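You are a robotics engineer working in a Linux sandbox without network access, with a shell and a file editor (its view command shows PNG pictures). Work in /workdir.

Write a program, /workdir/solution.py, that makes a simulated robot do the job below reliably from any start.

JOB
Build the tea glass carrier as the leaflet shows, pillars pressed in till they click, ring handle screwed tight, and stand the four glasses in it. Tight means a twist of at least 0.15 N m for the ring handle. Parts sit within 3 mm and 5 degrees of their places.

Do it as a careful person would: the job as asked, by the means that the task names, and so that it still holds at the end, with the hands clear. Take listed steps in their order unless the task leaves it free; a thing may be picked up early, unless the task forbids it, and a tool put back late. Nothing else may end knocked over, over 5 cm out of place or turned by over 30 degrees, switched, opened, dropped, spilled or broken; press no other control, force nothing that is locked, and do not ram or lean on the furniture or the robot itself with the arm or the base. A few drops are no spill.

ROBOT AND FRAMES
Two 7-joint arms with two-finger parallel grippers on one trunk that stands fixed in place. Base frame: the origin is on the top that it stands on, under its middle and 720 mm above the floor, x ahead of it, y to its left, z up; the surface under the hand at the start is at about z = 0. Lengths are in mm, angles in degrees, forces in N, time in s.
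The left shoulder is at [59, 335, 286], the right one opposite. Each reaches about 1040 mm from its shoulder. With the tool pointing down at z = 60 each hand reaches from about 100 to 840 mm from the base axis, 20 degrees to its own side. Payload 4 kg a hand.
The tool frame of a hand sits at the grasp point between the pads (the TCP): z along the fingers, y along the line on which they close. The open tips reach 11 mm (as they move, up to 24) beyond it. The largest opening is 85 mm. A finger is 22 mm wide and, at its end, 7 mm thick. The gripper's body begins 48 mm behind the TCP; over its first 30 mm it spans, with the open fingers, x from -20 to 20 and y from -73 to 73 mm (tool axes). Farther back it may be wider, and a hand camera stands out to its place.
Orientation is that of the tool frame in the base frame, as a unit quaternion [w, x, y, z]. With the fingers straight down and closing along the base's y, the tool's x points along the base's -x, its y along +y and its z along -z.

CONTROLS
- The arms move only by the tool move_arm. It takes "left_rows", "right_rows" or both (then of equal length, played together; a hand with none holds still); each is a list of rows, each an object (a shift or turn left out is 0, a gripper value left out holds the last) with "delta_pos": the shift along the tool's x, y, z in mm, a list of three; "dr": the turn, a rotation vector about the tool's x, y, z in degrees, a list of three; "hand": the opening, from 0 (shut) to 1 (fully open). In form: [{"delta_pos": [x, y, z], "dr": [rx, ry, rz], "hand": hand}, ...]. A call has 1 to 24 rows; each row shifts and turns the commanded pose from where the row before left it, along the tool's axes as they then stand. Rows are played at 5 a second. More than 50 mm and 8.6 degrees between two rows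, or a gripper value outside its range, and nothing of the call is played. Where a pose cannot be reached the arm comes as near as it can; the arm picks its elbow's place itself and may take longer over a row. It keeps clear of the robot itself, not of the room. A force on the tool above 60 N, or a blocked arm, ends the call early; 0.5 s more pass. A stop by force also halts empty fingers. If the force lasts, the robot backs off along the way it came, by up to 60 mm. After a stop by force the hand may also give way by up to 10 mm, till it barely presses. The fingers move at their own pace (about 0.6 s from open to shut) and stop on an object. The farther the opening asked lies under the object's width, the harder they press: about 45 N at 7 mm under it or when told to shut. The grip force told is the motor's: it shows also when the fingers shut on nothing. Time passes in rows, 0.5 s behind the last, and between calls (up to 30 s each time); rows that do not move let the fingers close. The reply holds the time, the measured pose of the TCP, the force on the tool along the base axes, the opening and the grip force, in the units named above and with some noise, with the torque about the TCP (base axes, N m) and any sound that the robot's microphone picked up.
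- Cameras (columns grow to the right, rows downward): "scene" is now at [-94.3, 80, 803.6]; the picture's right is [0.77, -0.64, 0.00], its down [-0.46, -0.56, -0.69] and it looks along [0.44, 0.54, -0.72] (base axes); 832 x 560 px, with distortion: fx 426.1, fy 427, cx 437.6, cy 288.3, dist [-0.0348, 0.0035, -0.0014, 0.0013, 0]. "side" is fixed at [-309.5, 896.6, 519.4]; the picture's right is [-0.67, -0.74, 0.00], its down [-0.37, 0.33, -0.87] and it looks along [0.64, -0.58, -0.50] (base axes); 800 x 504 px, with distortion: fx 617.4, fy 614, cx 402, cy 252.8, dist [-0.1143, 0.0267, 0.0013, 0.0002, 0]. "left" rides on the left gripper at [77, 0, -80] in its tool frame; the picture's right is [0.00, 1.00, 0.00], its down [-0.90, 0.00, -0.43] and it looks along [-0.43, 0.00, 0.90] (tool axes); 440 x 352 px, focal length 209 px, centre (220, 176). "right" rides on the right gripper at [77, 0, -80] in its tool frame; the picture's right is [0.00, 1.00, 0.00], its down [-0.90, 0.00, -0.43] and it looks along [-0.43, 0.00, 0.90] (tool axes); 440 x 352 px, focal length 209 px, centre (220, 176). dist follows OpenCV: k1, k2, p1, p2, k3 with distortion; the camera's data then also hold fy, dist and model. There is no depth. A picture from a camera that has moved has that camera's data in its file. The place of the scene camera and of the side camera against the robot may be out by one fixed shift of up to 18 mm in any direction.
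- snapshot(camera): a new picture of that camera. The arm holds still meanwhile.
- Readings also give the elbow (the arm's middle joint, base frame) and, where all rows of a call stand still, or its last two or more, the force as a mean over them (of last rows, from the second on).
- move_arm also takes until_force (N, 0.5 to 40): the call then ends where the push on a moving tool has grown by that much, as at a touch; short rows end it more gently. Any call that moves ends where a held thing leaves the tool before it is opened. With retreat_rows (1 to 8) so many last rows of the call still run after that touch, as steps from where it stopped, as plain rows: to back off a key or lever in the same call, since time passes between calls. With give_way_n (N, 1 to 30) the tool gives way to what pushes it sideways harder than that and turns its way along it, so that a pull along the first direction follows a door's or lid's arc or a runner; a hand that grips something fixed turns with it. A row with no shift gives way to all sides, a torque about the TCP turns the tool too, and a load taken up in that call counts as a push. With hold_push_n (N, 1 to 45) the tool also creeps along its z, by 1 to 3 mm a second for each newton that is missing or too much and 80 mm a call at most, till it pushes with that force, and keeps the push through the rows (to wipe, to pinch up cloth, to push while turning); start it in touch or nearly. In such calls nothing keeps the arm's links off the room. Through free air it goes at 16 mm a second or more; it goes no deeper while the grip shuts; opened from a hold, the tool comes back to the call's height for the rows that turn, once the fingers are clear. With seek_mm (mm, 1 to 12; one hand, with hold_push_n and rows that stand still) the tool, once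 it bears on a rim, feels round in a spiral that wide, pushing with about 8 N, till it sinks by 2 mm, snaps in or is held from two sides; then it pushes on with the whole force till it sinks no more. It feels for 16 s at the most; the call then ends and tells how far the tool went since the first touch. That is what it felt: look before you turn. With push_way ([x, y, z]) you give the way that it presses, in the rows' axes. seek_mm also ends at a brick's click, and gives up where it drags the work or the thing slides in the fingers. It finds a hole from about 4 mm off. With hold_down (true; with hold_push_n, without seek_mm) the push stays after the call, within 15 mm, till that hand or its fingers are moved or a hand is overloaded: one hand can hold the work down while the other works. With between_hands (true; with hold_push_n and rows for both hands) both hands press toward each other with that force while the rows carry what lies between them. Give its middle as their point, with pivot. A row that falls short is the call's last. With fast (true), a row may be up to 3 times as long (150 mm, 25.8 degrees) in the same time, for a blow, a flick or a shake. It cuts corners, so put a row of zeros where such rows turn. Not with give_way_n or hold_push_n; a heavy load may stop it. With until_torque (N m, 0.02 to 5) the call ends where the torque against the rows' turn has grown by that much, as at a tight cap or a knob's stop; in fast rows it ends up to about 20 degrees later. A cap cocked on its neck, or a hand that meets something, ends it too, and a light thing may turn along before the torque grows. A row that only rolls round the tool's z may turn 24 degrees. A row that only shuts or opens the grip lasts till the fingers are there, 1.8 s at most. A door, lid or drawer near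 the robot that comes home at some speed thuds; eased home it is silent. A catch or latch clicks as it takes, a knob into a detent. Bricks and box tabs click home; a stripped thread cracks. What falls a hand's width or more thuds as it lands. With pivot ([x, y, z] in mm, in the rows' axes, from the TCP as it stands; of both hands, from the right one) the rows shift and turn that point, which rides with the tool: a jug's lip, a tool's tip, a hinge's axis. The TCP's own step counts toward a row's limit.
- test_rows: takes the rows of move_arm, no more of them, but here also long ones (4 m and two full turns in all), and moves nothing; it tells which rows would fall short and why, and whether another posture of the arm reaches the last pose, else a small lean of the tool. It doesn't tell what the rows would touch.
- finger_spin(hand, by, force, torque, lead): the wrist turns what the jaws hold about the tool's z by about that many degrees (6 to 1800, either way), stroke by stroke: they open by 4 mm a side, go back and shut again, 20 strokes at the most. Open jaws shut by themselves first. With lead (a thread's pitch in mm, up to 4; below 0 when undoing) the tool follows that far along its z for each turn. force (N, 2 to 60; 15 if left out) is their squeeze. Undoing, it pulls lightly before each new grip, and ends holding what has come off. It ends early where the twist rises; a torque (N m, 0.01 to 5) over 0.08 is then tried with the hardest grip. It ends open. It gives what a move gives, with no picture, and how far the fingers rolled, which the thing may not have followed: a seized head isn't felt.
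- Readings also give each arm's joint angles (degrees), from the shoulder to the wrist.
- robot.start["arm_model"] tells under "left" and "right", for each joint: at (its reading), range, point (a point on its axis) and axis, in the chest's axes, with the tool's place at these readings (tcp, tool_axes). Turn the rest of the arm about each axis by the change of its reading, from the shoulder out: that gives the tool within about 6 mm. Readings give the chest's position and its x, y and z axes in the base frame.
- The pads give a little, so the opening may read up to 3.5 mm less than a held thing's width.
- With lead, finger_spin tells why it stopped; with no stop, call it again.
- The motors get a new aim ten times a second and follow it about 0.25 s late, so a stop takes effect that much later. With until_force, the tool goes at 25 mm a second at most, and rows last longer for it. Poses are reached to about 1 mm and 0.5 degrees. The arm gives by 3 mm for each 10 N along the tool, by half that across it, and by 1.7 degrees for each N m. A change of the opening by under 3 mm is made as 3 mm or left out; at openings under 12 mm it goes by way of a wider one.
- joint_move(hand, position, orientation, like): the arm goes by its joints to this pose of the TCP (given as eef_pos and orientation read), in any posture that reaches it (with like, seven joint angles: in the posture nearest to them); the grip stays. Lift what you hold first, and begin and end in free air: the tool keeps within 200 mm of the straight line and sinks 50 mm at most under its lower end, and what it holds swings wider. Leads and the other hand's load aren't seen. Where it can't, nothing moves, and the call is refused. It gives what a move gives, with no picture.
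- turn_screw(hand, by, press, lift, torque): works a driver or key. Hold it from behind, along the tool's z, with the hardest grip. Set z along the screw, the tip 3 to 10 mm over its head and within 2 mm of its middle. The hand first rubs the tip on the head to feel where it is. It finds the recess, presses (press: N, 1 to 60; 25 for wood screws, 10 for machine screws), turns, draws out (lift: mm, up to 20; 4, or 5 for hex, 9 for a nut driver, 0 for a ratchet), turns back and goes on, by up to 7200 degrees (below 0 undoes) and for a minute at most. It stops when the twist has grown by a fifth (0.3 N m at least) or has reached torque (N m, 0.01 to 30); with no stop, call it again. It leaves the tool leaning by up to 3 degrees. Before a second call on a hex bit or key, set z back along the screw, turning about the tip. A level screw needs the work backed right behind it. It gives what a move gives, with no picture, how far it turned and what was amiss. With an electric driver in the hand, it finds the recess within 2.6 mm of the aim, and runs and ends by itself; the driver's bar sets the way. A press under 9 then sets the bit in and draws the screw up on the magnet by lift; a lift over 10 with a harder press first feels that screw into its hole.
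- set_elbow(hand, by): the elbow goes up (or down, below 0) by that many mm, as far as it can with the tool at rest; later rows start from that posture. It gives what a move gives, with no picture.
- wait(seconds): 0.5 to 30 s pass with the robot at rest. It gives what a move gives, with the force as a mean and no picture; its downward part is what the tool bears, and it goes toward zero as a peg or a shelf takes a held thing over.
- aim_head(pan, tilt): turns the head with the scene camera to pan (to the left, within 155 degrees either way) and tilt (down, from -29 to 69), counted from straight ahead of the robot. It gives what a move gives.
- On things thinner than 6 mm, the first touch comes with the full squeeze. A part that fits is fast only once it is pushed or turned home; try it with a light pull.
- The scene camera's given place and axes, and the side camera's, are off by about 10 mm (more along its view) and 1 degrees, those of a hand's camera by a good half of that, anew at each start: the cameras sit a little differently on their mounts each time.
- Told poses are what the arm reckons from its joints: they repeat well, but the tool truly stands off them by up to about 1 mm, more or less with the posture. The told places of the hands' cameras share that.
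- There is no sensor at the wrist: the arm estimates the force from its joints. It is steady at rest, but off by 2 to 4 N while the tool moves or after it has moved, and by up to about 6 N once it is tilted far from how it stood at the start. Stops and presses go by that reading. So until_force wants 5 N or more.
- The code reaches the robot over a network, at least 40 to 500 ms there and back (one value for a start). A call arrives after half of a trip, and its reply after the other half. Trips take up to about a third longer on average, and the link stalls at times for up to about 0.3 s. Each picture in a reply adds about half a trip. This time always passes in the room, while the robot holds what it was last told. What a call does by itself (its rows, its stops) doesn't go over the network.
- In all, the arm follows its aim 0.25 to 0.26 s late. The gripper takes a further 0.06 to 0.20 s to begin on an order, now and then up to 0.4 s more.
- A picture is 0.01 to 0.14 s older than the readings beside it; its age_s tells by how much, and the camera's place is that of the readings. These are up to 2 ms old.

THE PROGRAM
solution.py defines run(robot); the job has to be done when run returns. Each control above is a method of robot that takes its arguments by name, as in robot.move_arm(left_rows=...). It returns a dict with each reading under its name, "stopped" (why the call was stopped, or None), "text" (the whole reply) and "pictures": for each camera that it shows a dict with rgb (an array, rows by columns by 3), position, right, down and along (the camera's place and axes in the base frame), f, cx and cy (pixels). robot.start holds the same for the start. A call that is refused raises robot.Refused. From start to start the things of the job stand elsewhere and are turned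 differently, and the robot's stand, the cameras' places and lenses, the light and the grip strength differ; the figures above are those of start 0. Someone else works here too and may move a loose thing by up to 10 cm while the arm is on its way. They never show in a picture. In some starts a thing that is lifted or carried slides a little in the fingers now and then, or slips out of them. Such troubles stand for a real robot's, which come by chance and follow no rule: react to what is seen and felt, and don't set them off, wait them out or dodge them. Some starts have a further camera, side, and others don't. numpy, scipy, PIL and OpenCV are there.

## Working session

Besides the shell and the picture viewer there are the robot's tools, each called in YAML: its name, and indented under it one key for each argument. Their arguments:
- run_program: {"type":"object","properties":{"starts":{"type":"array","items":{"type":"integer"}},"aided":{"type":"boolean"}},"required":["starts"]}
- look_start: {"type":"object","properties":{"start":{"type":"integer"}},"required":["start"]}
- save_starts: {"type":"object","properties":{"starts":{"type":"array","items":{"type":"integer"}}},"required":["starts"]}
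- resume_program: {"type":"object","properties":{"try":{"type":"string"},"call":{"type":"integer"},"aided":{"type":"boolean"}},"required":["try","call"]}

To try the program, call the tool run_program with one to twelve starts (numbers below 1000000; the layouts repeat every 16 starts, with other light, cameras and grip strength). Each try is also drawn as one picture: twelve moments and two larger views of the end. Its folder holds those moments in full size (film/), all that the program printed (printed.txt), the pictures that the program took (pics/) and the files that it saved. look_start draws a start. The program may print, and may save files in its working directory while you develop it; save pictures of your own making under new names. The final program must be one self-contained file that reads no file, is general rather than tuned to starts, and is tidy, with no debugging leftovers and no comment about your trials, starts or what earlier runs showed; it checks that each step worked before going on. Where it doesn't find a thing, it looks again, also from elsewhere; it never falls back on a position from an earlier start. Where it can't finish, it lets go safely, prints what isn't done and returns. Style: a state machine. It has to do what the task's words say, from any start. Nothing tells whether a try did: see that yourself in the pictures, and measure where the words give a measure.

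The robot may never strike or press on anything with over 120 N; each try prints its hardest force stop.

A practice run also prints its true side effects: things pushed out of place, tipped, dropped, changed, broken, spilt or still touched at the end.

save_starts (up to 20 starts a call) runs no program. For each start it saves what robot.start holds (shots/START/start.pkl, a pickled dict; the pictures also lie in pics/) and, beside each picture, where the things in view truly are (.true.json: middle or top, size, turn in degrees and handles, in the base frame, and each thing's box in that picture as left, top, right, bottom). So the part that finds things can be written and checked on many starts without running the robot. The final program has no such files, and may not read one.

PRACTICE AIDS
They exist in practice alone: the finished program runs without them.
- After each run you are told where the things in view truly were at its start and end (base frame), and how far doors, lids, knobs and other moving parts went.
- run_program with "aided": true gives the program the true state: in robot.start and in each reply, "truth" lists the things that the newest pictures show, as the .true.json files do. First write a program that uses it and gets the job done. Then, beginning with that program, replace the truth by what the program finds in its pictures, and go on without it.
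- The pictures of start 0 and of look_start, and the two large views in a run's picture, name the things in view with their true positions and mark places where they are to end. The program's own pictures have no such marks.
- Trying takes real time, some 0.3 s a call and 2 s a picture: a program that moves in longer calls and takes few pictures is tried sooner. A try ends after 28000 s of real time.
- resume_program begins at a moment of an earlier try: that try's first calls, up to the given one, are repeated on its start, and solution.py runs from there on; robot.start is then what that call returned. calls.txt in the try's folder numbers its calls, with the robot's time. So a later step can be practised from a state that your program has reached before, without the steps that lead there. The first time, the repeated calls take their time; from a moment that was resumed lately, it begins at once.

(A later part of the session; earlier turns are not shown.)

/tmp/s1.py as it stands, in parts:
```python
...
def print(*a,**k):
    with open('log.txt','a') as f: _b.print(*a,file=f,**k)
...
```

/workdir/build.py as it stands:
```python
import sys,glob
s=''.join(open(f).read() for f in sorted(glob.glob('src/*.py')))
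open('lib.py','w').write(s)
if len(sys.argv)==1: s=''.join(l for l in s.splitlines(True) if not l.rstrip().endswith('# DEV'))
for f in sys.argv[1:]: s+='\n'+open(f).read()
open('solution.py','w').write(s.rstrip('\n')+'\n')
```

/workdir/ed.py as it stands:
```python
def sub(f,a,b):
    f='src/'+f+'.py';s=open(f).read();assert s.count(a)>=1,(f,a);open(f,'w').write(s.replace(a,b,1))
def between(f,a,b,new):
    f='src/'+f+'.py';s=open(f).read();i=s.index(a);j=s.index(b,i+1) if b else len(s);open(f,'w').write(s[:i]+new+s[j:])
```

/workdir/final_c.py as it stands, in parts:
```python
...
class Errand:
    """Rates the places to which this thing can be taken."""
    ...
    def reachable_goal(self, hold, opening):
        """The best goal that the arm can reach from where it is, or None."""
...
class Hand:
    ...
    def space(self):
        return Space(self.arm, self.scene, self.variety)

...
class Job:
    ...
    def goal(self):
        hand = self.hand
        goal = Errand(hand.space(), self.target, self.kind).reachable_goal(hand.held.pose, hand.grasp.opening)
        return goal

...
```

```bash
cd /workdir && sed -n 1730,2100p solution.py
```

```text
            try:
                state = state()
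            except (Setback, ValueError, self.robot.Refused) as trouble:       # ValueError: a fit with nothing to go on
                print(f"Setback: {trouble}.")
                self.setbacks += 1
                self.all_setbacks += 1
                spent = self.setbacks > SETBACKS_PER_STEP or self.all_setbacks > SETBACKS_IN_ALL
                state = None if state == self.finish else self.finish if spent else self.recover
        self.report()

    def steps_left(self):
        left = list(STEPS)
        for thing in self.scene.mounted if self.scene else ():
            left.remove(thing.shape)
        return left

    def report(self):
        left = [shape.name for shape in self.steps_left()]
        if left:
            print("Not done: " + ", ".join(f"{left.count(name)} x {name}" for name in dict.fromkeys(left)) + ".")
        elif any(norm(off_seat(glass)) > TOLERANCE for glass in self.scene.glasses):
            print("Not done: the carrier is built and filled, but a glass stands off the middle of its seat.")
        else:
            print("The carrier is built and the four glasses stand in it.")

    # ----- finding things

    def make_room(self):
        other = Arm(self.robot, "right")
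        other.rise(330)
        other.move(Pose([330, -330, 360], tool_orientation(-60)))
        return self.find_board

    def overview(self):
        arm = self.arm
        place = self.scene.board([80, 30, 390]) if self.scene else np.array(LOOKOUTS[self.setbacks % len(LOOKOUTS)])
        if arm.flipped:
            arm.unwind(place)
        arm.rise(300, step=40)
        arm.move(Pose(place, tool_orientation(180)), opening=MAX_OPENING)
        arm.raise_elbow()
        return self.camera.look()

    def find_board(self):
        """Finds the base, sets the camera up on it, and then finds the board and the leaflet."""
        arm, camera = self.arm, Camera(self.arm)
        self.camera = camera
        view = self.overview()
        score, base = spot(view, BASE, BOARD_HEIGHT + BASE_HEIGHT)
        if score < 0.4:
            raise Setback("the base is not in sight")
        self.views = [view]
        bearing = heading(base.p - arm.shoulder)
        for roll, lean in ((-120, 0), (-40, 0), (0, 20), (0, -20), (40, 0), (120, 0)):
            R = tool_orientation(bearing - 180 - roll, spin(bearing)[:2, :2] @ [0, -lean])
            arm.move(Pose(base.p - 175 * R[:, 2], R))
            self.views.append(camera.look())
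        base = calibrate(camera, self.views, base)
        if base.support < 0.5:
            raise Setback("the pictures of the base do not agree")
        camera.slack = 3
        camera.balance(self.views, base.pose)
        board = fit_pose([view], BOARD, spot(view, BOARD, BOARD_HEIGHT)[1], LEVEL, (8, 5, 3, 2))
        if board.support < 0.3 or not within(board.pose.inverse()(base.pose.p), BOARD_HALF):
            raise Setback("the board is not in sight")
        self.scene = Scene(board.pose, leaflet_foot(view, board.pose), base.pose)
        self.hand = Hand(arm, camera, self.scene)
        return self.survey

    def look_at_carrier(self):
        """Finds the carrier again, looks at it from all round, and strikes off what is not in it."""
        scene = self.scene
        self.views = [self.overview()]
        board = fit_pose(self.views, BOARD, spot(self.views[0], BOARD, BOARD_HEIGHT)[1], LEVEL, (8, 5, 3, 2))
        if board.support > 0.4:
            scene.board = board.pose
        scene.locate_base(self.views[0])
        close = self.hand.look_at(scene.base.p + 50 * UP, 260, 4)
        if not scene.refit_base(close) and not any(scene.locate_base(view) for view in close):
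            raise Setback("the carrier is not in sight")
        self.views += close
        scene.review(close)

    def survey(self):
        """Looks over the whole board and finds all the loose parts anew."""
        scene, hand = self.scene, self.hand
        if not self.views:
            self.look_at_carrier()
        if self.steps_left() and (part := self.part_in_seat()):
            self.target = part
            return {PILLAR: self.press, HANDLE: self.tighten}.get(part.shape, self.check)
        for corner in SURVEY:
            self.views += hand.look_at(scene.board([*corner, 25]), 310, 2)
        scene.loose = []
        scene.search(self.views)
        if any(scene.missing(shape) for shape in STEPS):
            for corner in WIDER_SURVEY:
                self.views += hand.look_at(scene.board([*corner, 25]), 240 + 10 * self.setbacks, 2, self.views)
            scene.search(self.views)
        if doubtful := [t for t in scene.loose if t.shape in self.steps_left()[:1] and t.score < SURE_SCORE + 0.07]:
            for thing in doubtful:
                self.views += hand.look_at(thing.pose.p, 200, 3)
            scene.loose = [t for t in scene.loose if t not in doubtful]
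            scene.search(self.views)
        return self.choose

    def part_in_seat(self):
        """The part that is next, if it already sits in one of its seats."""
        shape = self.steps_left()[0]
        seats = self.scene.seats(shape, 15 if shape is HANDLE else 360)
        for group in [seats] if shape is HANDLE else ([seat] for seat in seats):
            if part := self.scene.seated(self.views, shape, group, 7.0 if shape is HANDLE else 3.0):
                return part
        return None

    # ----- moving parts

    def choose(self):
        self.views = []
        if not self.steps_left():
            return self.inspect
        shape = self.steps_left()[0]
        things = [t for t in self.scene.loose if t.shape is shape]
        if not things:
            raise Setback(f"no {shape.name} is in sight")
        things.sort(key=lambda t: (t.score < SURE_SCORE, not t.upright, -t.score))
        first = self.setbacks // 2 % len(things)
        self.target = next((t for t in things[first:-1] if plan(self.hand.space(), t)), things[-1])
        return self.fetch

    def fetch(self):
        hand, thing = self.hand, self.target
        views = hand.look_at(thing.pose.p, 200, 1 if thing.pose.tilt < 1 else 3)
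        hand.refit(thing, views)
        due = thing.shape is self.steps_left()[0]
        if not (found := plan(hand.space(), thing, due)):
            if due and (other := self.scene.neighbour(thing)):
                self.target = other
                return self.fetch
            raise Setback(f"the hand finds no way to the {thing.shape.name}")
        grasp, self.kind = found
        hand.pick(thing, grasp, views)
        return self.mount if self.kind is Kind.MOUNT else self.put_down

    def goal(self):
        hand = self.hand
        goal = Errand(hand.space(), self.target, self.kind).reachable_goal(hand.held.pose, hand.grasp.opening)
        return goal

    def put_down(self):
        """Puts the held part down on a free spot, or else back where it was."""
        thing = self.target
        pose = self.goal() or thing.pose
        self.hand.set_down(pose)
        thing.pose, thing.moves = pose, thing.moves + 1
        self.scene.loose.append(thing)
        return self.fetch if thing.shape is self.steps_left()[0] else self.choose

    def mount(self):
        hand, shape, clicks = self.hand, self.hand.held.shape, self.arm.clicks
        if not (goal := self.goal()):
            raise Setback(f"the hand finds no way to put the {shape.name} in")
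        seat = self.scene.base.inverse() * goal
        hand.insert(seat)
        self.target = Thing(shape, seat)
        if shape is HANDLE:
            return self.start_thread
        clicked = shape is not PILLAR or hand.press((8, 6), clicks)
        hand.let_go()
        hand.withdraw()
        return self.check if clicked else self.press

    def press(self):
        """Presses a pillar home by its shoulder, with the fingers shut round its upper pin."""
        hand, arm, scene = self.hand, self.arm, self.scene
        space = hand.space()
        tools = [Pose(scene.base(self.target.pose([0, 0, 22 + fingertip(6)])), tool_orientation(yaw))
                 for yaw in range(0, 360, 15)]
        tool = min(tools, key=lambda tool: space.cost(tool, 20) + space.effort(tool))
        hand.travel(tool.raised(50), 20)
        arm.move(tool.raised(12))
        arm.settle(tool.raised(12))
        arm.move(tool.raised(3), step=3, until_force=7)
        arm.grip(5)
        hand.press((10, 6, 4), arm.clicks)
        high = arm.pose.p[2] - tool.p[2]
        arm.release(24)
        hand.withdraw()
        if high > 1.5:
            raise Setback("the pillar does not go home")
        return self.check

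    def start_thread(self):
        """Gives the ring handle, still held by its hub, its first turn on the rod."""
        hand, arm = self.hand, self.arm
        hand.twist(np.clip(90 - arm.roll(arm.pose), 90, 210), 6)
        self.target.pose.R = spin((arm.pose * hand.held.pose).yaw - self.scene.base.yaw)
        self.strokes = 0
        hand.let_go(64)
        return self.tighten

    def tighten(self):
        """Gives the ring handle up to half a turn, holding the ring by its flat sides."""
        hand, arm, scene, ring = self.hand, self.arm, self.scene, self.target

        def tool():
            middle = scene.base * ring.pose.raised(max(0.0, 4 - 0.6 * self.strokes))
            poses = [Pose(middle([0, 0, 13]), tool_orientation(middle.yaw + turn)) for turn in (90, 270)]
            return min(poses, key=lambda pose: abs(arm.roll(pose) + 45))

        if norm((arm.aim.p - tool().p)[:2]) > 6 or arm.flipped:
            hand.travel(tool().raised(60), 64)
        else:
            arm.move(arm.aim.at_height(tool().p[2]), step=10)
        arm.move(tool(), step=12, turn=22, opening=64)
        arm.raise_elbow()
        if not scene.refit_base([self.camera.look().past([scene.base(ring.points)])]):
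            raise Setback("the carrier is not where it was")
        arm.settle(tool())
        if not 3 < arm.grip(0) < 11 or self.strokes > 20:
            arm.release(64)
            raise Setback("the ring handle does not sit on its thread")
        before = arm.pose
        tight = hand.twist(90 - arm.roll(before), HOLD_DOWN)
        ring.pose.R = spin(ring.pose.yaw + arm.pose.yaw - before.yaw)
        self.strokes += 1
        arm.release(64)
        if not tight:
            return self.tighten
        hand.withdraw()
        return self.check

    # ----- checking

    def check(self):
        """Makes sure by sight that the part just put in sits in its place."""
        scene, part = self.scene, self.target
        middle = scene.base(part.pose.p)
        scene.mounted.append(part)
        views = self.hand.look_at(middle + 10 * UP, 200, 1 + min(self.setbacks, 2))
        if not scene.refit_base(views) or not scene.seated(views, part.shape, [part.pose]):
            scene.mounted.remove(part)
            raise Setback(f"the {part.shape.name} does not show in its place")
        self.setbacks = self.hand.variety = 0
        return self.gauge if part.shape is HANDLE else self.survey if self.views else self.choose

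    def gauge(self):
        """Looks at the base through the clamped plate, so that the glasses will stand true to their seats."""
        views = self.hand.look_at(self.scene.base.p + 30 * UP, 220, 3)
        if not self.scene.refit_base(views):
            raise Setback("the carrier is not where it was")
        self.scene.refit_plate(views)
        return self.survey if self.views else self.choose

    def inspect(self):
        self.look_at_carrier()
        if self.steps_left():
            raise Setback(f"the {self.steps_left()[0].name} is not in its place")
        self.target = max(self.scene.glasses, key=lambda glass: norm(off_seat(glass)))
        return self.centre if norm(off_seat(self.target)) > WELL_CENTRED and self.nudges < 8 else self.finish

    def centre(self):
        """Sets a glass, within the play that its hole leaves it, on the middle of its seat."""
        scene, glass, error = self.scene, self.target, off_seat(self.target)
        scene.mounted.remove(glass)
        self.views, self.nudges = [], self.nudges + 1
        self.target, self.kind = Thing(GLASS, scene.base * glass.pose), Kind.MOUNT
        self.hand.nudge(self.target, -scene.base.R @ error)
        self.target = Thing(GLASS, glass.pose.shifted(-error))
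        return self.check

    def recover(self):
        """Tries again with what the hand still holds; else frees the hand and looks at everything anew."""
        hand, arm = self.hand, self.arm
        self.views = []
        arm.play([{}] * 4)
        arm.aim = arm.pose
        if not hand:
            return self.find_board
        hand.variety = min(4.0, 0.8 * (self.setbacks - 1))
        if not hand.holds():
            hand.let_go(max(arm.opening, hand.grasp.opening if hand.grasp else 0))
            hand.withdraw()
            return self.survey
        arm.rise(min(arm.aim.p[2] + 40, 280), step=10)
        view, beyond = hand.look()
        hand.refit_held(view)
        if self.kind is Kind.MOUNT and self.scene.locate_base(beyond) and self.setbacks % 3 and self.goal():
            return self.mount
        self.kind = Kind.LAY if hand.held.shape is PILLAR or self.kind is Kind.LAY else Kind.STAND
        return self.put_down

    def finish(self):
        """Sets down what the hand may still hold, and takes the hand clear."""
        hand, arm = self.hand, self.arm
        arm.aim = arm.pose
        if hand and hand.holds():
            self.kind = Kind.LAY if hand.held.shape is PILLAR else Kind.STAND
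            try:
                self.put_down()
            except (Setback, self.robot.Refused):
                arm.move(arm.aim.at_height(0), step=5, until_force=7)
        arm.release(max(arm.opening, hand.grasp.opening if hand and hand.grasp else 0))
        arm.rise(320)
        return None


def run(robot):
    Job(robot).run()
```

```bash
cd /workdir && grep -n "DEV" src/*.py | cut -c1-200; grep -n -A5 "def goal" src/70_job.py; sed -n 884,922p solution.py
```

```text
src/20_arm.py:172:            print('elbow', round(sunk), self.read('elbow')[2], self.pose.p - self.aim.p, self.read('joint angles'))  # DEV
src/20_arm.py:183:        print('UNWIND', self.read('joint angles'))  # DEV
src/20_arm.py:195:        print('UNWOUND', self.read('joint angles'), self.pose.p)  # DEV
src/45_search.py:163:            print('base', sighting.pose.p, '%.2f sup %.2f n %d' % (sighting.pose.yaw, sighting.support, sighting.seen))  # DEV
src/45_search.py:173:        print('plate play', plate.p, plate.yaw, base.support, base.seen)  # DEV
src/45_search.py:199:        print('seated?', shape.name, len(near), seen.p - pose.p, 'tilt %.1f score %.2f' % (seen.tilt, agreement_at(near, shape, seen)))  # DEV
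src/45_search.py:201:        if shape is GLASS: print('rim %.2f' % rim_shows(near, seen))  # DEV
src/45_search.py:213:            print('off seat', glass.pose.p, off_seat(glass), 'sup %.2f' % rim.support)  # DEV
src/45_search.py:252:            print('plate', best.pose.p, '%.1f %.2f' % (best.pose.tilt, best.support), flat.p)  # DEV
src/50_plan.py:207:            print('goal out of reach', goal.p)  # DEV
src/50_plan.py:254:            print(kind.name, 'cost', _)  # DEV
src/60_hand.py:87:        print('refit', thing.shape.name, sighting.pose.p, 'd', sighting.pose.p - thing.pose.p, 'tilt %.1f sup %.2f n %d score %.2f' % (sighting.pose.tilt, sighting.support, sighting.
src/60_hand.py:118:        print('gripped', width, arm.read('grip_force'), arm.read('wrist_force'), arm.pose.p - tool.p)  # DEV
src/60_hand.py:169:        print('held', held.shape.name, best[1].p, 'firm %.2f slid %.2f swung %.2f moved %.2f' % (firm[0], max(s[0] for s in slid), swung[0], moved[0]), self.arm.opening)  # DEV
src/60_hand.py:187:        print('lower', self.arm.pose.p - tool.p, self.arm.read('wrist_force'), self.arm.reply['stopped'], self.arm.reply['text'].split('heard')[1:])  # DEV
src/60_hand.py:195:            print('eased', arm.pose.p - tool.p, arm.clicks - clicks)  # DEV
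src/60_hand.py:257:                print('press', arm.pose.p, arm.read('wrist_force'), arm.reply['stopped'], arm.reply['text'].split('heard')[1:])  # DEV
src/60_hand.py:264:        print('twist', arm.pose.p, arm.read('wrist_force'), arm.read('moment'), arm.opening, round(arm.roll(arm.pose)), (reply['stopped'] or '')[:50])  # DEV
src/60_hand.py:268:        print('proof', arm.pose.p, arm.read('wrist_force'), arm.read('moment'), arm.opening, round(arm.roll(arm.pose)))  # DEV
src/70_job.py:26:            print('==', state.__name__, self.arm.reply['t'])  # DEV
src/70_job.py:31:                if isinstance(trouble, ValueError): import traceback; print('BUG', traceback.format_exc())  # DEV
src/70_job.py:86:        print('calibrated', score, base.pose.p, base.support, camera.correction.p)  # DEV
src/70_job.py:92:        print('board', board.pose.p, board.pose.yaw, board.support, leaflet_foot(view, board.pose))  # DEV
src/70_job.py:104:        print('board', board.pose.p, board.pose.yaw, board.support)  # DEV
src/70_job.py:135:        for t in scene.loose: print('  ', t.shape.name, t.pose.p, round(t.pose.tilt), round(t.score, 2))  # DEV
src/70_job.py:173:        print('plan', self.kind.name, grasp)  # DEV
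src/70_job.py:180:        print('goal', goal and (goal.p, round(goal.yaw)))  # DEV
src/70_job.py:220:        print('pressed', arm.opening, high)  # DEV
177:    def goal(self):
178-        hand = self.hand
179-        goal = Errand(hand.space(), self.target, self.kind).reachable_goal(hand.held.pose, hand.grasp.opening)
180-        print('goal', goal and (goal.p, round(goal.yaw)))  # DEV
181-        return goal
182-
def shows_colour(views, shape, points):
    """For each point, the share of the views in which the shape's colour shows near it."""
    grown = np.ones((15, 15), np.uint8)
    shown = sum(v.sample(cv2.dilate(v.mask(shape.measure) * v.free(), grown), points) for v in views)
    return shown / (sum(v.sample(v.free(), points) for v in views) + 0.5)


def rim_shows(views, pose):
    """The share of a glass's rim that shows as a thin dark line, which the edge of an empty hole does not."""
    shown = seen = 0
    for view in views:
        pixels = view.project(pose(GLASS.radius * circle(36) + GLASS.half * UP))
        normals = unit(np.roll(pixels, 1, 0) - np.roll(pixels, -1, 0))[:, ::-1] * [1, -1]
        profile = sample(view.measure("clear"), pixels[:, None] + np.linspace(-4, 4, 17)[:, None] * normals[:, None])
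        depth = (np.minimum(profile[:, :-10], profile[:, 10:]) - profile[:, 5:-5]).max(1)
        free = sample(view.free(), pixels) > 0.99
        shown, seen = shown + (free & (depth > 6)).sum(), seen + free.sum()
    return shown / (seen + 4)


def best_guesses(views, shape, rests, places):
    """Tries the resting poses at all these places; yields (score, pose) for the best of each patch."""
    patches = np.floor((places - places.min(0)) / 90).astype(int) @ [1, 100, 0]
    for patch in np.unique(patches):
        here = places[patches == patch]
        middle = here.mean(0)
        near = nearest_views(views, middle + 25 * UP)
        for rest in rests if len(near) > 1 else ():
            scores = agreement(near, shape, rest.shifted(middle), here - middle, 1.6)
            for _ in range(4 if shape is PILLAR else 2):
                best = here[scores.argmax()]
                yield scores.max(), rest.shifted(best)
                scores[np.linalg.norm(here - best, axis=1) < 2 * shape.radius] = -1


# ---------------------------------------------------------------------------------------------
# What is known of the scene
# ---------------------------------------------------------------------------------------------
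```

```bash
cd /workdir && python3 - <<'E'
from ed import sub
sub('70_job',"""        goal = Errand(hand.space(), self.target, self.kind).reachable_goal(hand.held.pose, hand.grasp.opening)
        print('goal', goal and (goal.p, round(goal.yaw)))  # DEV
        return goal
""","""        return Errand(hand.space(), self.target, self.kind).reachable_goal(hand.held.pose, hand.grasp.opening)
""")
E
python3 build.py && awk 'length>120' solution.py; grep -n "DEV\|truth\|open(" solution.py; python3 -m pyflakes solution.py 2>&1 | head; python3 -c "import solution" && cp solution.py final_c.py && rm -rf src_v9 && cp -r src src_v9; wc -l solution.py
```

```text
python3.13: No module named pyflakes
2037 solution.py
```

run_program:
  starts: [7007,7008,7009,7010,7011,7012,7015,7017,7018,7019,7022,7023]

```text
start 7007: the program ran to its end; ended at 1072 s after 737 calls; force stops 0; side effects: none; picture: runs/044_start7007/film.png
truly, at the start (base frame, mm): teal hole plate middle [249.0, 225.0, 22.0], turned -90.0 degrees; red sleeve middle [499.0, 113.0, 34.0], turned 28.0 degrees; tea glass middle [130.0, 406.0, 23.0], turned 108.0 degrees; tea glass middle [299.0, 380.0, 52.0], turned -90.0 degrees; tea glass middle [420.0, 386.0, 52.0], turned -36.0 degrees; tea glass middle [506.0, 340.0, 52.0], turned 0.0 degrees; brass pillar middle [217.0, 107.0, 41.0], turned -90.0 degrees; brass pillar middle [217.0, 52.0, 41.0], turned -90.0 degrees; brass pillar middle [272.0, 107.0, 41.0], turned -90.0 degrees; brass pillar middle [272.0, 52.0, 41.0], turned -90.0 degrees; ring handle middle [484.0, 20.0, 13.0], turned -171.0 degrees; mug middle [383.0, 575.0, 124.0], turned -128.0 degrees; mug middle [314.0, 582.0, 124.0], turned -114.0 degrees; milk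 jug middle [480.0, -200.0, 50.0], turned 60.0 degrees; teapot lid middle [651.0, -213.0, 110.0], turned 70.0 degrees; tea bag middle [460.0, -325.0, 4.0], turned -70.0 degrees
truly, at the end (base frame, mm): teal hole plate middle [432.0, 224.0, 74.0], turned -87.0 degrees; red sleeve middle [433.0, 224.0, 102.0], turned 48.0 degrees; tea glass middle [394.0, 182.0, 72.0], turned 28.0 degrees; tea glass middle [390.0, 260.0, 72.0], turned -72.0 degrees; tea glass middle [470.0, 266.0, 72.0], turned -108.0 degrees; tea glass middle [474.0, 185.0, 72.0], turned -72.0 degrees; brass pillar middle [496.0, 227.0, 49.0], turned -57.0 degrees; brass pillar middle [428.0, 288.0, 49.0], turned -71.0 degrees; brass pillar middle [368.0, 220.0, 49.0], turned -87.0 degrees; brass pillar middle [435.0, 160.0, 49.0], turned -42.0 degrees; ring handle middle [432.0, 224.0, 157.0], turned -131.0 degrees; carrier base middle [432.0, 224.0, 73.0], turned -87.0 degrees; pale parts board middle [344.0, 224.0, 11.0], turned -90.0 degrees; glass carrier leaflet middle [665.0, 225.0, 133.0], turned -90.0 degrees; tea bag middle [382.0, -325.0, 4.0], turned 24.0 degrees; saucer middle [275.0, -270.0, 9.0], turned -90.0 degrees
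The carrier is built and the four glasses stand in it.

start 7008: the program ran to its end; ended at 2224 s after 1400 calls; force stops 0; side effects: none; picture: runs/044_start7008/film.png
truly, at the start (base frame, mm): teal hole plate middle [249.0, 425.0, 22.0], turned -90.0 degrees; red sleeve middle [504.0, 252.0, 34.0], turned 98.0 degrees; tea glass middle [107.0, 595.0, 23.0], turned 92.0 degrees; tea glass middle [309.0, 605.0, 52.0], turned 90.0 degrees; tea glass middle [384.0, 580.0, 52.0], turned -90.0 degrees; tea glass middle [551.0, 562.0, 44.0], turned -165.0 degrees; brass pillar middle [217.0, 307.0, 41.0], turned -90.0 degrees; brass pillar middle [217.0, 252.0, 41.0], turned -90.0 degrees; brass pillar middle [272.0, 307.0, 41.0], turned -90.0 degrees; brass pillar middle [272.0, 252.0, 41.0], turned -90.0 degrees; ring handle middle [397.0, 287.0, 18.0], turned -47.0 degrees; carrier base middle [429.0, 425.0, 73.0], turned -90.0 degrees; milk jug middle [480.0, 0.0, 50.0], turned 60.0 degrees; sugar bowl lid middle [550.0, 125.0, 76.0], turned -90.0 degrees; teaspoon middle [380.0, 90.0, 7.0], turned 93.0 degrees; teaspoon middle [420.0, 90.0, 7.0], turned 86.0 degrees
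truly, at the end (base frame, mm): teal hole plate middle [249.0, 425.0, 22.0], turned -90.0 degrees; red sleeve middle [504.0, 252.0, 34.0], turned 98.0 degrees; tea glass middle [107.0, 595.0, 23.0], turned 92.0 degrees; tea glass middle [309.0, 605.0, 52.0], turned 90.0 degrees; tea glass middle [384.0, 580.0, 52.0], turned -90.0 degrees; tea glass middle [551.0, 562.0, 44.0], turned -165.0 degrees; brass pillar middle [365.0, 426.0, 49.0], turned 43.0 degrees; brass pillar middle [263.0, 184.0, 7.0], turned -61.0 degrees; brass pillar middle [430.0, 489.0, 49.0], turned -46.0 degrees; brass pillar middle [493.0, 425.0, 49.0], turned -64.0 degrees; ring handle middle [397.0, 287.0, 18.0], turned -47.0 degrees; carrier base middle [429.0, 425.0, 73.0], turned -90.0 degrees; mug middle [383.0, 775.0, 124.0], turned -128.0 degrees; pale parts board middle [342.0, 425.0, 11.0], turned -90.0 degrees; tea cup middle [473.0, 781.0, 116.0], turned -97.0 degrees; glass carrier leaflet middle [665.0, 425.0, 133.0], turned -90.0 degrees
Setback: the move was stopped (stopped in row 5 (left hand): the held thing left the tool; the commanded pose is now the measured one).
Setback: the move was stopped (stopped in row 5 (left hand): the held thing left the tool; the commanded pose is now the measured one).
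Setback: the pillar is not where it was.
Setback: the fingers met something on their way to the pillar.
Setback: the hand finds no way to the pillar.
Setback: the fingers did not close on the pillar.
Setback: the move was stopped (stopped in row 5 (left hand): the held thing left the tool; the commanded pose is now the measured one).
Setback: no pillar is in sight.
Setback: no pillar is in sight.
Setback: no pillar is in sight.
Setback: no pillar is in sight.
Setback: no pillar is in sight.
Not done: 1 x pillar, 1 x plate, 1 x sleeve, 1 x ring handle, 4 x glass.

start 7009: the program ran to its end; ended at 978 s after 700 calls; force stops 0; side effects: none; picture: runs/044_start7009/film.png
truly, at the start (base frame, mm): teal hole plate middle [249.0, 225.0, 22.0], turned -90.0 degrees; red sleeve middle [538.0, 137.0, 25.0], turned -114.0 degrees; tea glass middle [185.0, 398.0, 52.0], turned -70.0 degrees; tea glass middle [299.0, 380.0, 52.0], turned -90.0 degrees; tea glass middle [384.0, 380.0, 52.0], turned -90.0 degrees; tea glass middle [469.0, 380.0, 52.0], turned -90.0 degrees; brass pillar middle [217.0, 107.0, 41.0], turned -90.0 degrees; brass pillar middle [217.0, 52.0, 41.0], turned -90.0 degrees; brass pillar middle [272.0, 107.0, 41.0], turned -90.0 degrees; brass pillar middle [272.0, 52.0, 41.0], turned -90.0 degrees; ring handle middle [514.0, 49.0, 13.0], turned -149.0 degrees; mug middle [383.0, 575.0, 124.0], turned -128.0 degrees; tea cup middle [473.0, 581.0, 116.0], turned -97.0 degrees; mug middle [314.0, 582.0, 124.0], turned -114.0 degrees; tea cup middle [547.0, 573.0, 116.0], turned -92.0 degrees; serving tray middle [450.0, 650.0, 100.0], turned -90.0 degrees
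truly, at the end (base frame, mm): teal hole plate middle [431.0, 225.0, 74.0], turned -90.0 degrees; red sleeve middle [431.0, 225.0, 102.0], turned -114.0 degrees; tea glass middle [391.0, 265.0, 72.0], turned 19.0 degrees; tea glass middle [470.0, 185.0, 72.0], turned -120.0 degrees; tea glass middle [390.0, 186.0, 72.0], turned -165.0 degrees; tea glass middle [470.0, 265.0, 72.0], turned -105.0 degrees; brass pillar middle [495.0, 225.0, 49.0], turned -60.0 degrees; brass pillar middle [431.0, 289.0, 49.0], turned -15.0 degrees; brass pillar middle [367.0, 225.0, 49.0], turned -90.0 degrees; brass pillar middle [431.0, 161.0, 49.0], turned -37.0 degrees; ring handle middle [431.0, 225.0, 160.0], turned 67.0 degrees; carrier base middle [431.0, 225.0, 73.0], turned -90.0 degrees; glass carrier leaflet middle [665.0, 225.0, 133.0], turned -90.0 degrees; pale parts board middle [343.0, 225.0, 11.0], turned -90.0 degrees; tea bag middle [382.0, -325.0, 4.0], turned 24.0 degrees; saucer middle [275.0, -270.0, 9.0], turned -90.0 degrees
Setback: the move was stopped (stopped in row 4 (left hand): the held thing left the tool; the commanded pose is now the measured one).
The carrier is built and the four glasses stand in it.

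start 7010: the program ran to its end; ended at 911 s after 643 calls; force stops 0; side effects: none; picture: runs/044_start7010/film.png
truly, at the start (base frame, mm): teal hole plate middle [249.0, 225.0, 22.0], turned -90.0 degrees; red sleeve middle [493.0, 107.0, 34.0], turned 129.0 degrees; tea glass middle [203.0, 349.0, 52.0], turned -14.0 degrees; tea glass middle [299.0, 380.0, 52.0], turned -90.0 degrees; tea glass middle [384.0, 380.0, 52.0], turned -90.0 degrees; tea glass middle [460.0, 354.0, 52.0], turned -84.0 degrees; brass pillar middle [217.0, 107.0, 41.0], turned -90.0 degrees; brass pillar middle [217.0, 52.0, 41.0], turned -90.0 degrees; brass pillar middle [272.0, 107.0, 41.0], turned -90.0 degrees; brass pillar middle [272.0, 52.0, 41.0], turned -90.0 degrees; ring handle middle [384.0, 33.0, 18.0], turned -167.0 degrees; mug middle [383.0, 575.0, 124.0], turned -128.0 degrees; tea cup middle [473.0, 581.0, 116.0], turned -97.0 degrees; mug middle [314.0, 582.0, 124.0], turned -114.0 degrees; tea cup middle [547.0, 573.0, 116.0], turned -92.0 degrees; serving tray middle [450.0, 650.0, 100.0], turned -90.0 degrees
truly, at the end (base frame, mm): teal hole plate middle [432.0, 224.0, 74.0], turned -90.0 degrees; red sleeve middle [432.0, 224.0, 102.0], turned 146.0 degrees; tea glass middle [391.0, 264.0, 72.0], turned 106.0 degrees; tea glass middle [472.0, 184.0, 72.0], turned -120.0 degrees; tea glass middle [391.0, 184.0, 72.0], turned -180.0 degrees; tea glass middle [472.0, 265.0, 72.0], turned -98.0 degrees; brass pillar middle [496.0, 224.0, 49.0], turned -59.0 degrees; brass pillar middle [432.0, 288.0, 49.0], turned -74.0 degrees; brass pillar middle [368.0, 224.0, 49.0], turned -90.0 degrees; brass pillar middle [432.0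, 160.0, 49.0], turned -45.0 degrees; ring handle middle [432.0, 224.0, 157.0], turned -112.0 degrees; carrier base middle [432.0, 224.0, 73.0], turned -90.0 degrees; glass carrier leaflet middle [665.0, 225.0, 133.0], turned -90.0 degrees; pale parts board middle [344.0, 224.0, 11.0], turned -90.0 degrees; tea bag middle [382.0, -325.0, 4.0], turned 24.0 degrees; saucer middle [275.0, -270.0, 9.0], turned -90.0 degrees
The carrier is built and the four glasses stand in it.

start 7011: the program ran to its end; ended at 1048 s after 799 calls; force stops 0; side effects: none; picture: runs/044_start7011/film.png
truly, at the start (base frame, mm): teal hole plate middle [249.0, 175.0, 22.0], turned -90.0 degrees; red sleeve middle [537.0, 20.0, 11.0], turned -89.0 degrees; tea glass middle [206.0, 338.0, 52.0], turned -95.0 degrees; tea glass middle [299.0, 330.0, 52.0], turned -90.0 degrees; tea glass middle [429.0, 292.0, 52.0], turned -175.0 degrees; tea glass middle [546.0, 319.0, 43.0], turned 79.0 degrees; brass pillar middle [217.0, 57.0, 41.0], turned -90.0 degrees; brass pillar middle [217.0, 2.0, 41.0], turned -90.0 degrees; brass pillar middle [272.0, 57.0, 41.0], turned -90.0 degrees; brass pillar middle [272.0, 2.0, 41.0], turned -90.0 degrees; ring handle middle [411.0, 0.0, 18.0], turned 146.0 degrees; mug middle [383.0, 525.0, 124.0], turned -128.0 degrees; tea cup middle [473.0, 531.0, 116.0], turned -97.0 degrees; mug middle [314.0, 532.0, 124.0], turned -114.0 degrees; tea cup middle [547.0, 523.0, 116.0], turned -92.0 degrees; serving tray middle [450.0, 600.0, 100.0], turned -90.0 degrees
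truly, at the end (base frame, mm): teal hole plate middle [435.0, 172.0, 74.0], turned -90.0 degrees; red sleeve middle [435.0, 172.0, 102.0], turned 47.0 degrees; tea glass middle [474.0, 131.0, 72.0], turned -125.0 degrees; tea glass middle [394.0, 133.0, 72.0], turned -150.0 degrees; tea glass middle [475.0, 212.0, 72.0], turned 170.0 degrees; tea glass middle [394.0, 212.0, 72.0], turned 165.0 degrees; brass pillar middle [434.0, 108.0, 49.0], turned -45.0 degrees; brass pillar middle [370.0, 173.0, 49.0], turned -90.0 degrees; brass pillar middle [498.0, 172.0, 49.0], turned -75.0 degrees; brass pillar middle [435.0, 236.0, 49.0], turned 135.0 degrees; ring handle middle [434.0, 172.0, 157.0], turned -119.0 degrees; carrier base middle [434.0, 172.0, 73.0], turned -90.0 degrees; pale parts board middle [345.0, 174.0, 11.0], turned -90.0 degrees; milk jug middle [480.0, -250.0, 50.0], turned 60.0 degrees; glass carrier leaflet middle [662.0, 173.0, 133.0], turned -90.0 degrees; saucer middle [275.0, -320.0, 9.0], turned -90.0 degrees
The carrier is built and the four glasses stand in it.

start 7012: the program ran to its end; ended at 907 s after 718 calls; force stops 0; side effects: none; picture: runs/044_start7012/film.png
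truly, at the start (base frame, mm): teal hole plate middle [249.0, 225.0, 22.0], turned -90.0 degrees; red sleeve middle [373.0, 64.0, 34.0], turned -109.0 degrees; tea glass middle [193.0, 396.0, 52.0], turned 175.0 degrees; tea glass middle [299.0, 380.0, 52.0], turned -90.0 degrees; tea glass middle [401.0, 363.0, 52.0], turned 48.0 degrees; tea glass middle [549.0, 370.0, 43.0], turned -139.0 degrees; brass pillar middle [217.0, 107.0, 41.0], turned -90.0 degrees; brass pillar middle [217.0, 52.0, 41.0], turned -90.0 degrees; brass pillar middle [272.0, 107.0, 41.0], turned -90.0 degrees; brass pillar middle [272.0, 52.0, 41.0], turned -90.0 degrees; ring handle middle [490.0, 56.0, 18.0], turned -35.0 degrees; mug middle [383.0, 575.0, 124.0], turned -128.0 degrees; mug middle [314.0, 582.0, 124.0], turned -114.0 degrees; carrier base middle [429.0, 225.0, 73.0], turned -90.0 degrees; pale parts board middle [342.0, 225.0, 11.0], turned -90.0 degrees; teaspoon middle [380.0, -110.0, 7.0], turned 93.0 degrees
truly, at the end (base frame, mm): teal hole plate middle [428.0, 223.0, 74.0], turned -90.0 degrees; red sleeve middle [428.0, 223.0, 102.0], turned -78.0 degrees; tea glass middle [469.0, 262.0, 72.0], turned 160.0 degrees; tea glass middle [390.0, 264.0, 72.0], turned -76.0 degrees; tea glass middle [389.0, 184.0, 72.0], turned 17.0 degrees; tea glass middle [468.0, 183.0, 72.0], turned 152.0 degrees; brass pillar middle [493.0, 222.0, 49.0], turned -58.0 degrees; brass pillar middle [430.0, 287.0, 49.0], turned 0.0 degrees; brass pillar middle [365.0, 224.0, 49.0], turned -105.0 degrees; brass pillar middle [428.0, 159.0, 49.0], turned -45.0 degrees; ring handle middle [429.0, 223.0, 157.0], turned -113.0 degrees; carrier base middle [429.0, 223.0, 73.0],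 turned -91.0 degrees; pale parts board middle [343.0, 224.0, 11.0], turned -90.0 degrees; glass carrier leaflet middle [665.0, 225.0, 133.0], turned -90.0 degrees; tea bag middle [382.0, -325.0, 4.0], turned 24.0 degrees; saucer middle [275.0, -270.0, 9.0], turned -90.0 degrees
The carrier is built and the four glasses stand in it.

start 7015: the program ran to its end; ended at 982 s after 660 calls; force stops 0; side effects: none; picture: runs/044_start7015/film.png
truly, at the start (base frame, mm): teal hole plate middle [249.0, 225.0, 22.0], turned -90.0 degrees; red sleeve middle [506.0, 19.0, 34.0], turned -61.0 degrees; tea glass middle [190.0, 387.0, 52.0], turned 59.0 degrees; tea glass middle [273.0, 371.0, 52.0], turned 107.0 degrees; tea glass middle [384.0, 380.0, 52.0], turned -90.0 degrees; tea glass middle [469.0, 380.0, 52.0], turned -90.0 degrees; brass pillar middle [217.0, 107.0, 41.0], turned -90.0 degrees; brass pillar middle [217.0, 52.0, 41.0], turned -90.0 degrees; brass pillar middle [272.0, 107.0, 41.0], turned -90.0 degrees; brass pillar middle [272.0, 52.0, 41.0], turned -90.0 degrees; ring handle middle [393.0, 16.0, 16.0], turned 25.0 degrees; mug middle [383.0, 575.0, 124.0], turned -128.0 degrees; tea cup middle [473.0, 581.0, 116.0], turned -97.0 degrees; mug middle [314.0, 582.0, 124.0], turned -114.0 degrees; tea cup middle [547.0, 573.0, 116.0], turned -92.0 degrees; serving tray middle [450.0, 650.0, 100.0], turned -90.0 degrees
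truly, at the end (base frame, mm): teal hole plate middle [428.0, 225.0, 74.0], turned -89.0 degrees; red sleeve middle [428.0, 225.0, 102.0], turned -44.0 degrees; tea glass middle [389.0, 183.0, 72.0], turned -91.0 degrees; tea glass middle [470.0, 185.0, 72.0], turned 48.0 degrees; tea glass middle [469.0, 264.0, 73.0], turned -43.0 degrees; tea glass middle [388.0, 264.0, 72.0], turned -14.0 degrees; brass pillar middle [430.0, 160.0, 49.0], turned -42.0 degrees; brass pillar middle [428.0, 288.0, 49.0], turned -14.0 degrees; brass pillar middle [365.0, 223.0, 49.0], turned -89.0 degrees; brass pillar middle [493.0, 226.0, 49.0], turned -55.0 degrees; ring handle middle [429.0, 224.0, 157.0], turned -123.0 degrees; carrier base middle [429.0, 224.0, 73.0], turned -89.0 degrees; glass carrier leaflet middle [655.0, 216.0, 133.0], turned -90.0 degrees; pale parts board middle [343.0, 225.0, 11.0], turned -90.0 degrees; tea bag middle [382.0, -325.0, 4.0], turned 24.0 degrees; saucer middle [275.0, -270.0, 9.0], turned -90.0 degrees
The carrier is built and the four glasses stand in it.

start 7017: the program ran to its end; ended at 1304 s after 831 calls; force stops 0; side effects: none; picture: runs/044_start7017/film.png
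truly, at the start (base frame, mm): teal hole plate middle [249.0, 225.0, 22.0], turned -90.0 degrees; red sleeve middle [458.0, 107.0, 34.0], turned -41.0 degrees; tea glass middle [189.0, 365.0, 52.0], turned -70.0 degrees; tea glass middle [290.0, 358.0, 52.0], turned -179.0 degrees; tea glass middle [384.0, 380.0, 52.0], turned -90.0 degrees; tea glass middle [508.0, 390.0, 52.0], turned -79.0 degrees; brass pillar middle [217.0, 107.0, 41.0], turned -90.0 degrees; brass pillar middle [217.0, 52.0, 41.0], turned -90.0 degrees; brass pillar middle [272.0, 107.0, 41.0], turned -90.0 degrees; brass pillar middle [272.0, 52.0, 41.0], turned -90.0 degrees; ring handle middle [511.0, 7.0, 10.0], turned -45.0 degrees; tea cup middle [473.0, 581.0, 116.0], turned -97.0 degrees; tea cup middle [547.0, 573.0, 116.0], turned -92.0 degrees; mug middle [383.0, 575.0, 124.0], turned -128.0 degrees; mug middle [314.0, 582.0, 124.0], turned -114.0 degrees; serving tray middle [450.0, 650.0, 100.0], turned -90.0 degrees
truly, at the end (base frame, mm): teal hole plate middle [428.0, 225.0, 74.0], turned -89.0 degrees; red sleeve middle [428.0, 225.0, 102.0], turned -25.0 degrees; tea glass middle [390.0, 183.0, 72.0], turned 126.0 degrees; tea glass middle [387.0, 264.0, 72.0], turned -118.0 degrees; tea glass middle [468.0, 266.0, 72.0], turned -118.0 degrees; tea glass middle [468.0, 185.0, 72.0], turned -108.0 degrees; brass pillar middle [427.0, 289.0, 49.0], turned -14.0 degrees; brass pillar middle [365.0, 224.0, 49.0], turned -78.0 degrees; brass pillar middle [493.0, 226.0, 49.0], turned -89.0 degrees; brass pillar middle [430.0, 161.0, 49.0], turned -43.0 degrees; ring handle middle [429.0, 225.0, 157.0], turned -116.0 degrees; carrier base middle [429.0, 225.0, 73.0],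 turned -89.0 degrees; pale parts board middle [343.0, 225.0, 11.0], turned -90.0 degrees; tea bag middle [382.0, -325.0, 4.0], turned 24.0 degrees; saucer middle [275.0, -270.0, 9.0], turned -90.0 degrees; glass carrier leaflet middle [665.0, 225.0, 133.0], turned -90.0 degrees
Setback: the move was stopped (stopped in row 4 (left hand): the held thing left the tool; the commanded pose is now the measured one).
Setback: the glass is not where it was.
The carrier is built and the four glasses stand in it.

start 7018: the program ran to its end; ended at 1146 s after 736 calls; force stops 0; side effects: none; picture: runs/044_start7018/film.png
truly, at the start (base frame, mm): teal hole plate middle [249.0, 225.0, 22.0], turned -90.0 degrees; red sleeve middle [500.0, 86.0, 34.0], turned -162.0 degrees; tea glass middle [125.0, 426.0, 23.0], turned 79.0 degrees; tea glass middle [299.0, 380.0, 52.0], turned -90.0 degrees; tea glass middle [403.0, 367.0, 52.0], turned -70.0 degrees; tea glass middle [480.0, 350.0, 52.0], turned 83.0 degrees; brass pillar middle [217.0, 107.0, 41.0], turned -90.0 degrees; brass pillar middle [217.0, 52.0, 41.0], turned -90.0 degrees; brass pillar middle [272.0, 107.0, 41.0], turned -90.0 degrees; brass pillar middle [272.0, 52.0, 41.0], turned -90.0 degrees; ring handle middle [401.0, 61.0, 18.0], turned 77.0 degrees; mug middle [383.0, 575.0, 124.0], turned -128.0 degrees; mug middle [314.0, 582.0, 124.0], turned -114.0 degrees; tea cup middle [473.0, 581.0, 116.0], turned -97.0 degrees; tea cup middle [547.0, 573.0, 116.0], turned -92.0 degrees; serving tray middle [450.0, 650.0, 100.0], turned -90.0 degrees
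truly, at the end (base frame, mm): teal hole plate middle [428.0, 224.0, 74.0], turned -87.0 degrees; red sleeve middle [428.0, 224.0, 102.0], turned -143.0 degrees; tea glass middle [472.0, 187.0, 72.0], turned -123.0 degrees; tea glass middle [392.0, 182.0, 72.0], turned -131.0 degrees; tea glass middle [386.0, 262.0, 72.0], turned -84.0 degrees; tea glass middle [466.0, 268.0, 72.0], turned 11.0 degrees; brass pillar middle [433.0, 160.0, 49.0], turned -41.0 degrees; brass pillar middle [425.0, 288.0, 49.0], turned 138.0 degrees; brass pillar middle [365.0, 220.0, 49.0], turned -87.0 degrees; brass pillar middle [493.0, 228.0, 49.0], turned -56.0 degrees; ring handle middle [429.0, 224.0, 157.0], turned -126.0 degrees; carrier base middle [429.0, 224.0, 73.0], turned -87.0 degrees; pale parts board middle [343.0, 225.0, 11.0], turned -90.0 degrees; glass carrier leaflet middle [662.0, 220.0, 133.0], turned -90.0 degrees; tea bag middle [382.0, -325.0, 4.0], turned 24.0 degrees; saucer middle [275.0, -270.0, 9.0], turned -90.0 degrees
The carrier is built and the four glasses stand in it.

start 7019: the program ran to its end; ended at 878 s after 709 calls; force stops 0; side effects: none; picture: runs/044_start7019/film.png
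truly, at the start (base frame, mm): teal hole plate middle [199.0, 175.0, 22.0], turned -90.0 degrees; red sleeve middle [371.0, 57.0, 34.0], turned -5.0 degrees; tea glass middle [164.0, 330.0, 52.0], turned -90.0 degrees; tea glass middle [249.0, 330.0, 52.0], turned -90.0 degrees; tea glass middle [341.0, 356.0, 52.0], turned 85.0 degrees; tea glass middle [500.0, 345.0, 43.0], turned -17.0 degrees; brass pillar middle [167.0, 57.0, 41.0], turned -90.0 degrees; brass pillar middle [167.0, 2.0, 41.0], turned -90.0 degrees; brass pillar middle [222.0, 57.0, 41.0], turned -90.0 degrees; brass pillar middle [222.0, 2.0, 41.0], turned -90.0 degrees; ring handle middle [454.0, -10.0, 18.0], turned 34.0 degrees; mug middle [333.0, 525.0, 124.0], turned -128.0 degrees; tea cup middle [422.0, 531.0, 116.0], turned -97.0 degrees; tea cup middle [497.0, 524.0, 116.0], turned -92.0 degrees; mug middle [264.0, 532.0, 124.0], turned -114.0 degrees; serving tray middle [400.0, 600.0, 100.0], turned -90.0 degrees
truly, at the end (base frame, mm): teal hole plate middle [380.0, 176.0, 74.0], turned -91.0 degrees; red sleeve middle [381.0, 176.0, 102.0], turned 8.0 degrees; tea glass middle [340.0, 137.0, 72.0], turned 148.0 degrees; tea glass middle [419.0, 134.0, 72.0], turned -121.0 degrees; tea glass middle [421.0, 213.0, 72.0], turned 128.0 degrees; tea glass middle [342.0, 216.0, 72.0], turned 61.0 degrees; brass pillar middle [444.0, 174.0, 49.0], turned -46.0 degrees; brass pillar middle [316.0, 177.0, 49.0], turned -16.0 degrees; brass pillar middle [379.0, 111.0, 49.0], turned -106.0 degrees; brass pillar middle [382.0, 239.0, 49.0], turned -17.0 degrees; ring handle middle [380.0, 175.0, 157.0], turned -140.0 degrees; carrier base middle [380.0, 175.0, 73.0], turned -92.0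 degrees; pale parts board middle [293.0, 175.0, 11.0], turned -90.0 degrees; milk jug middle [430.0, -250.0, 50.0], turned 60.0 degrees; glass carrier leaflet middle [615.0, 175.0, 133.0], turned -90.0 degrees; tea bag middle [332.0, -375.0, 4.0], turned 24.0 degrees
The carrier is built and the four glasses stand in it.

start 7022: the program ran to its end; ended at 834 s after 665 calls; force stops 0; side effects: none; picture: runs/044_start7022/film.png
truly, at the start (base frame, mm): teal hole plate middle [249.0, 225.0, 22.0], turned -90.0 degrees; red sleeve middle [481.0, 23.0, 34.0], turned 160.0 degrees; tea glass middle [208.0, 344.0, 52.0], turned 3.0 degrees; tea glass middle [299.0, 380.0, 52.0], turned -90.0 degrees; tea glass middle [392.0, 359.0, 52.0], turned -61.0 degrees; tea glass middle [548.0, 378.0, 43.0], turned -100.0 degrees; brass pillar middle [217.0, 107.0, 41.0], turned -90.0 degrees; brass pillar middle [217.0, 52.0, 41.0], turned -90.0 degrees; brass pillar middle [272.0, 107.0, 41.0], turned -90.0 degrees; brass pillar middle [272.0, 52.0, 41.0], turned -90.0 degrees; ring handle middle [526.0, 59.0, 13.0], turned -76.0 degrees; mug middle [383.0, 575.0, 124.0], turned -128.0 degrees; mug middle [314.0, 582.0, 124.0], turned -114.0 degrees; tea cup middle [473.0, 581.0, 116.0], turned -97.0 degrees; tea cup middle [547.0, 573.0, 116.0], turned -92.0 degrees; serving tray middle [450.0, 650.0, 100.0], turned -90.0 degrees
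truly, at the end (base frame, mm): teal hole plate middle [429.0, 224.0, 74.0], turned -90.0 degrees; red sleeve middle [429.0, 224.0, 102.0], turned 173.0 degrees; tea glass middle [470.0, 183.0, 72.0], turned -27.0 degrees; tea glass middle [470.0, 263.0, 72.0], turned -90.0 degrees; tea glass middle [389.0, 184.0, 72.0], turned -91.0 degrees; tea glass middle [390.0, 265.0, 72.0], turned -29.0 degrees; brass pillar middle [430.0, 288.0, 49.0], turned -15.0 degrees; brass pillar middle [366.0, 224.0, 49.0], turned -90.0 degrees; brass pillar middle [429.0, 160.0, 49.0], turned -60.0 degrees; brass pillar middle [494.0, 224.0, 49.0], turned -90.0 degrees; ring handle middle [430.0, 224.0, 157.0], turned -113.0 degrees; carrier base middle [430.0, 224.0, 73.0], turned -90.0 degrees; pale parts board middle [342.0, 225.0, 11.0], turned -90.0 degrees; glass carrier leaflet middle [665.0, 225.0, 133.0], turned -90.0 degrees; tea bag middle [382.0, -325.0, 4.0], turned 24.0 degrees; saucer middle [275.0, -270.0, 9.0], turned -90.0 degrees
The carrier is built and the four glasses stand in it.

start 7023: the program ran to its end; ended at 944 s after 754 calls; force stops 0; side effects: none; picture: runs/044_start7023/film.png
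truly, at the start (base frame, mm): teal hole plate middle [249.0, 225.0, 22.0], turned -90.0 degrees; red sleeve middle [499.0, 113.0, 34.0], turned 28.0 degrees; tea glass middle [130.0, 406.0, 23.0], turned 108.0 degrees; tea glass middle [299.0, 380.0, 52.0], turned -90.0 degrees; tea glass middle [420.0, 386.0, 52.0], turned -36.0 degrees; tea glass middle [506.0, 340.0, 52.0], turned 0.0 degrees; brass pillar middle [217.0, 107.0, 41.0], turned -90.0 degrees; brass pillar middle [217.0, 52.0, 41.0], turned -90.0 degrees; brass pillar middle [272.0, 107.0, 41.0], turned -90.0 degrees; brass pillar middle [272.0, 52.0, 41.0], turned -90.0 degrees; ring handle middle [484.0, 20.0, 13.0], turned -171.0 degrees; mug middle [383.0, 575.0, 124.0], turned -128.0 degrees; tea cup middle [472.0, 581.0, 116.0], turned -97.0 degrees; mug middle [314.0, 582.0, 124.0], turned -114.0 degrees; tea cup middle [547.0, 574.0, 116.0], turned -92.0 degrees; serving tray middle [450.0, 650.0, 100.0], turned -90.0 degrees
truly, at the end (base frame, mm): teal hole plate middle [430.0, 223.0, 74.0], turned -90.0 degrees; red sleeve middle [430.0, 224.0, 102.0], turned 45.0 degrees; tea glass middle [469.0, 264.0, 72.0], turned -44.0 degrees; tea glass middle [391.0, 264.0, 72.0], turned -75.0 degrees; tea glass middle [391.0, 183.0, 72.0], turned -96.0 degrees; tea glass middle [471.0, 184.0, 72.0], turned 45.0 degrees; brass pillar middle [366.0, 223.0, 49.0], turned -60.0 degrees; brass pillar middle [430.0, 288.0, 49.0], turned -75.0 degrees; brass pillar middle [431.0, 160.0, 49.0], turned -60.0 degrees; brass pillar middle [494.0, 224.0, 49.0], turned -90.0 degrees; ring handle middle [430.0, 224.0, 157.0], turned -110.0 degrees; carrier base middle [430.0, 224.0, 73.0], turned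 -90.0 degrees; glass carrier leaflet middle [665.0, 225.0, 133.0], turned -90.0 degrees; pale parts board middle [343.0, 224.0, 11.0], turned -90.0 degrees; tea bag middle [382.0, -325.0, 4.0], turned 24.0 degrees; saucer middle [275.0, -270.0, 9.0], turned -90.0 degrees
The carrier is built and the four glasses stand in it.
```

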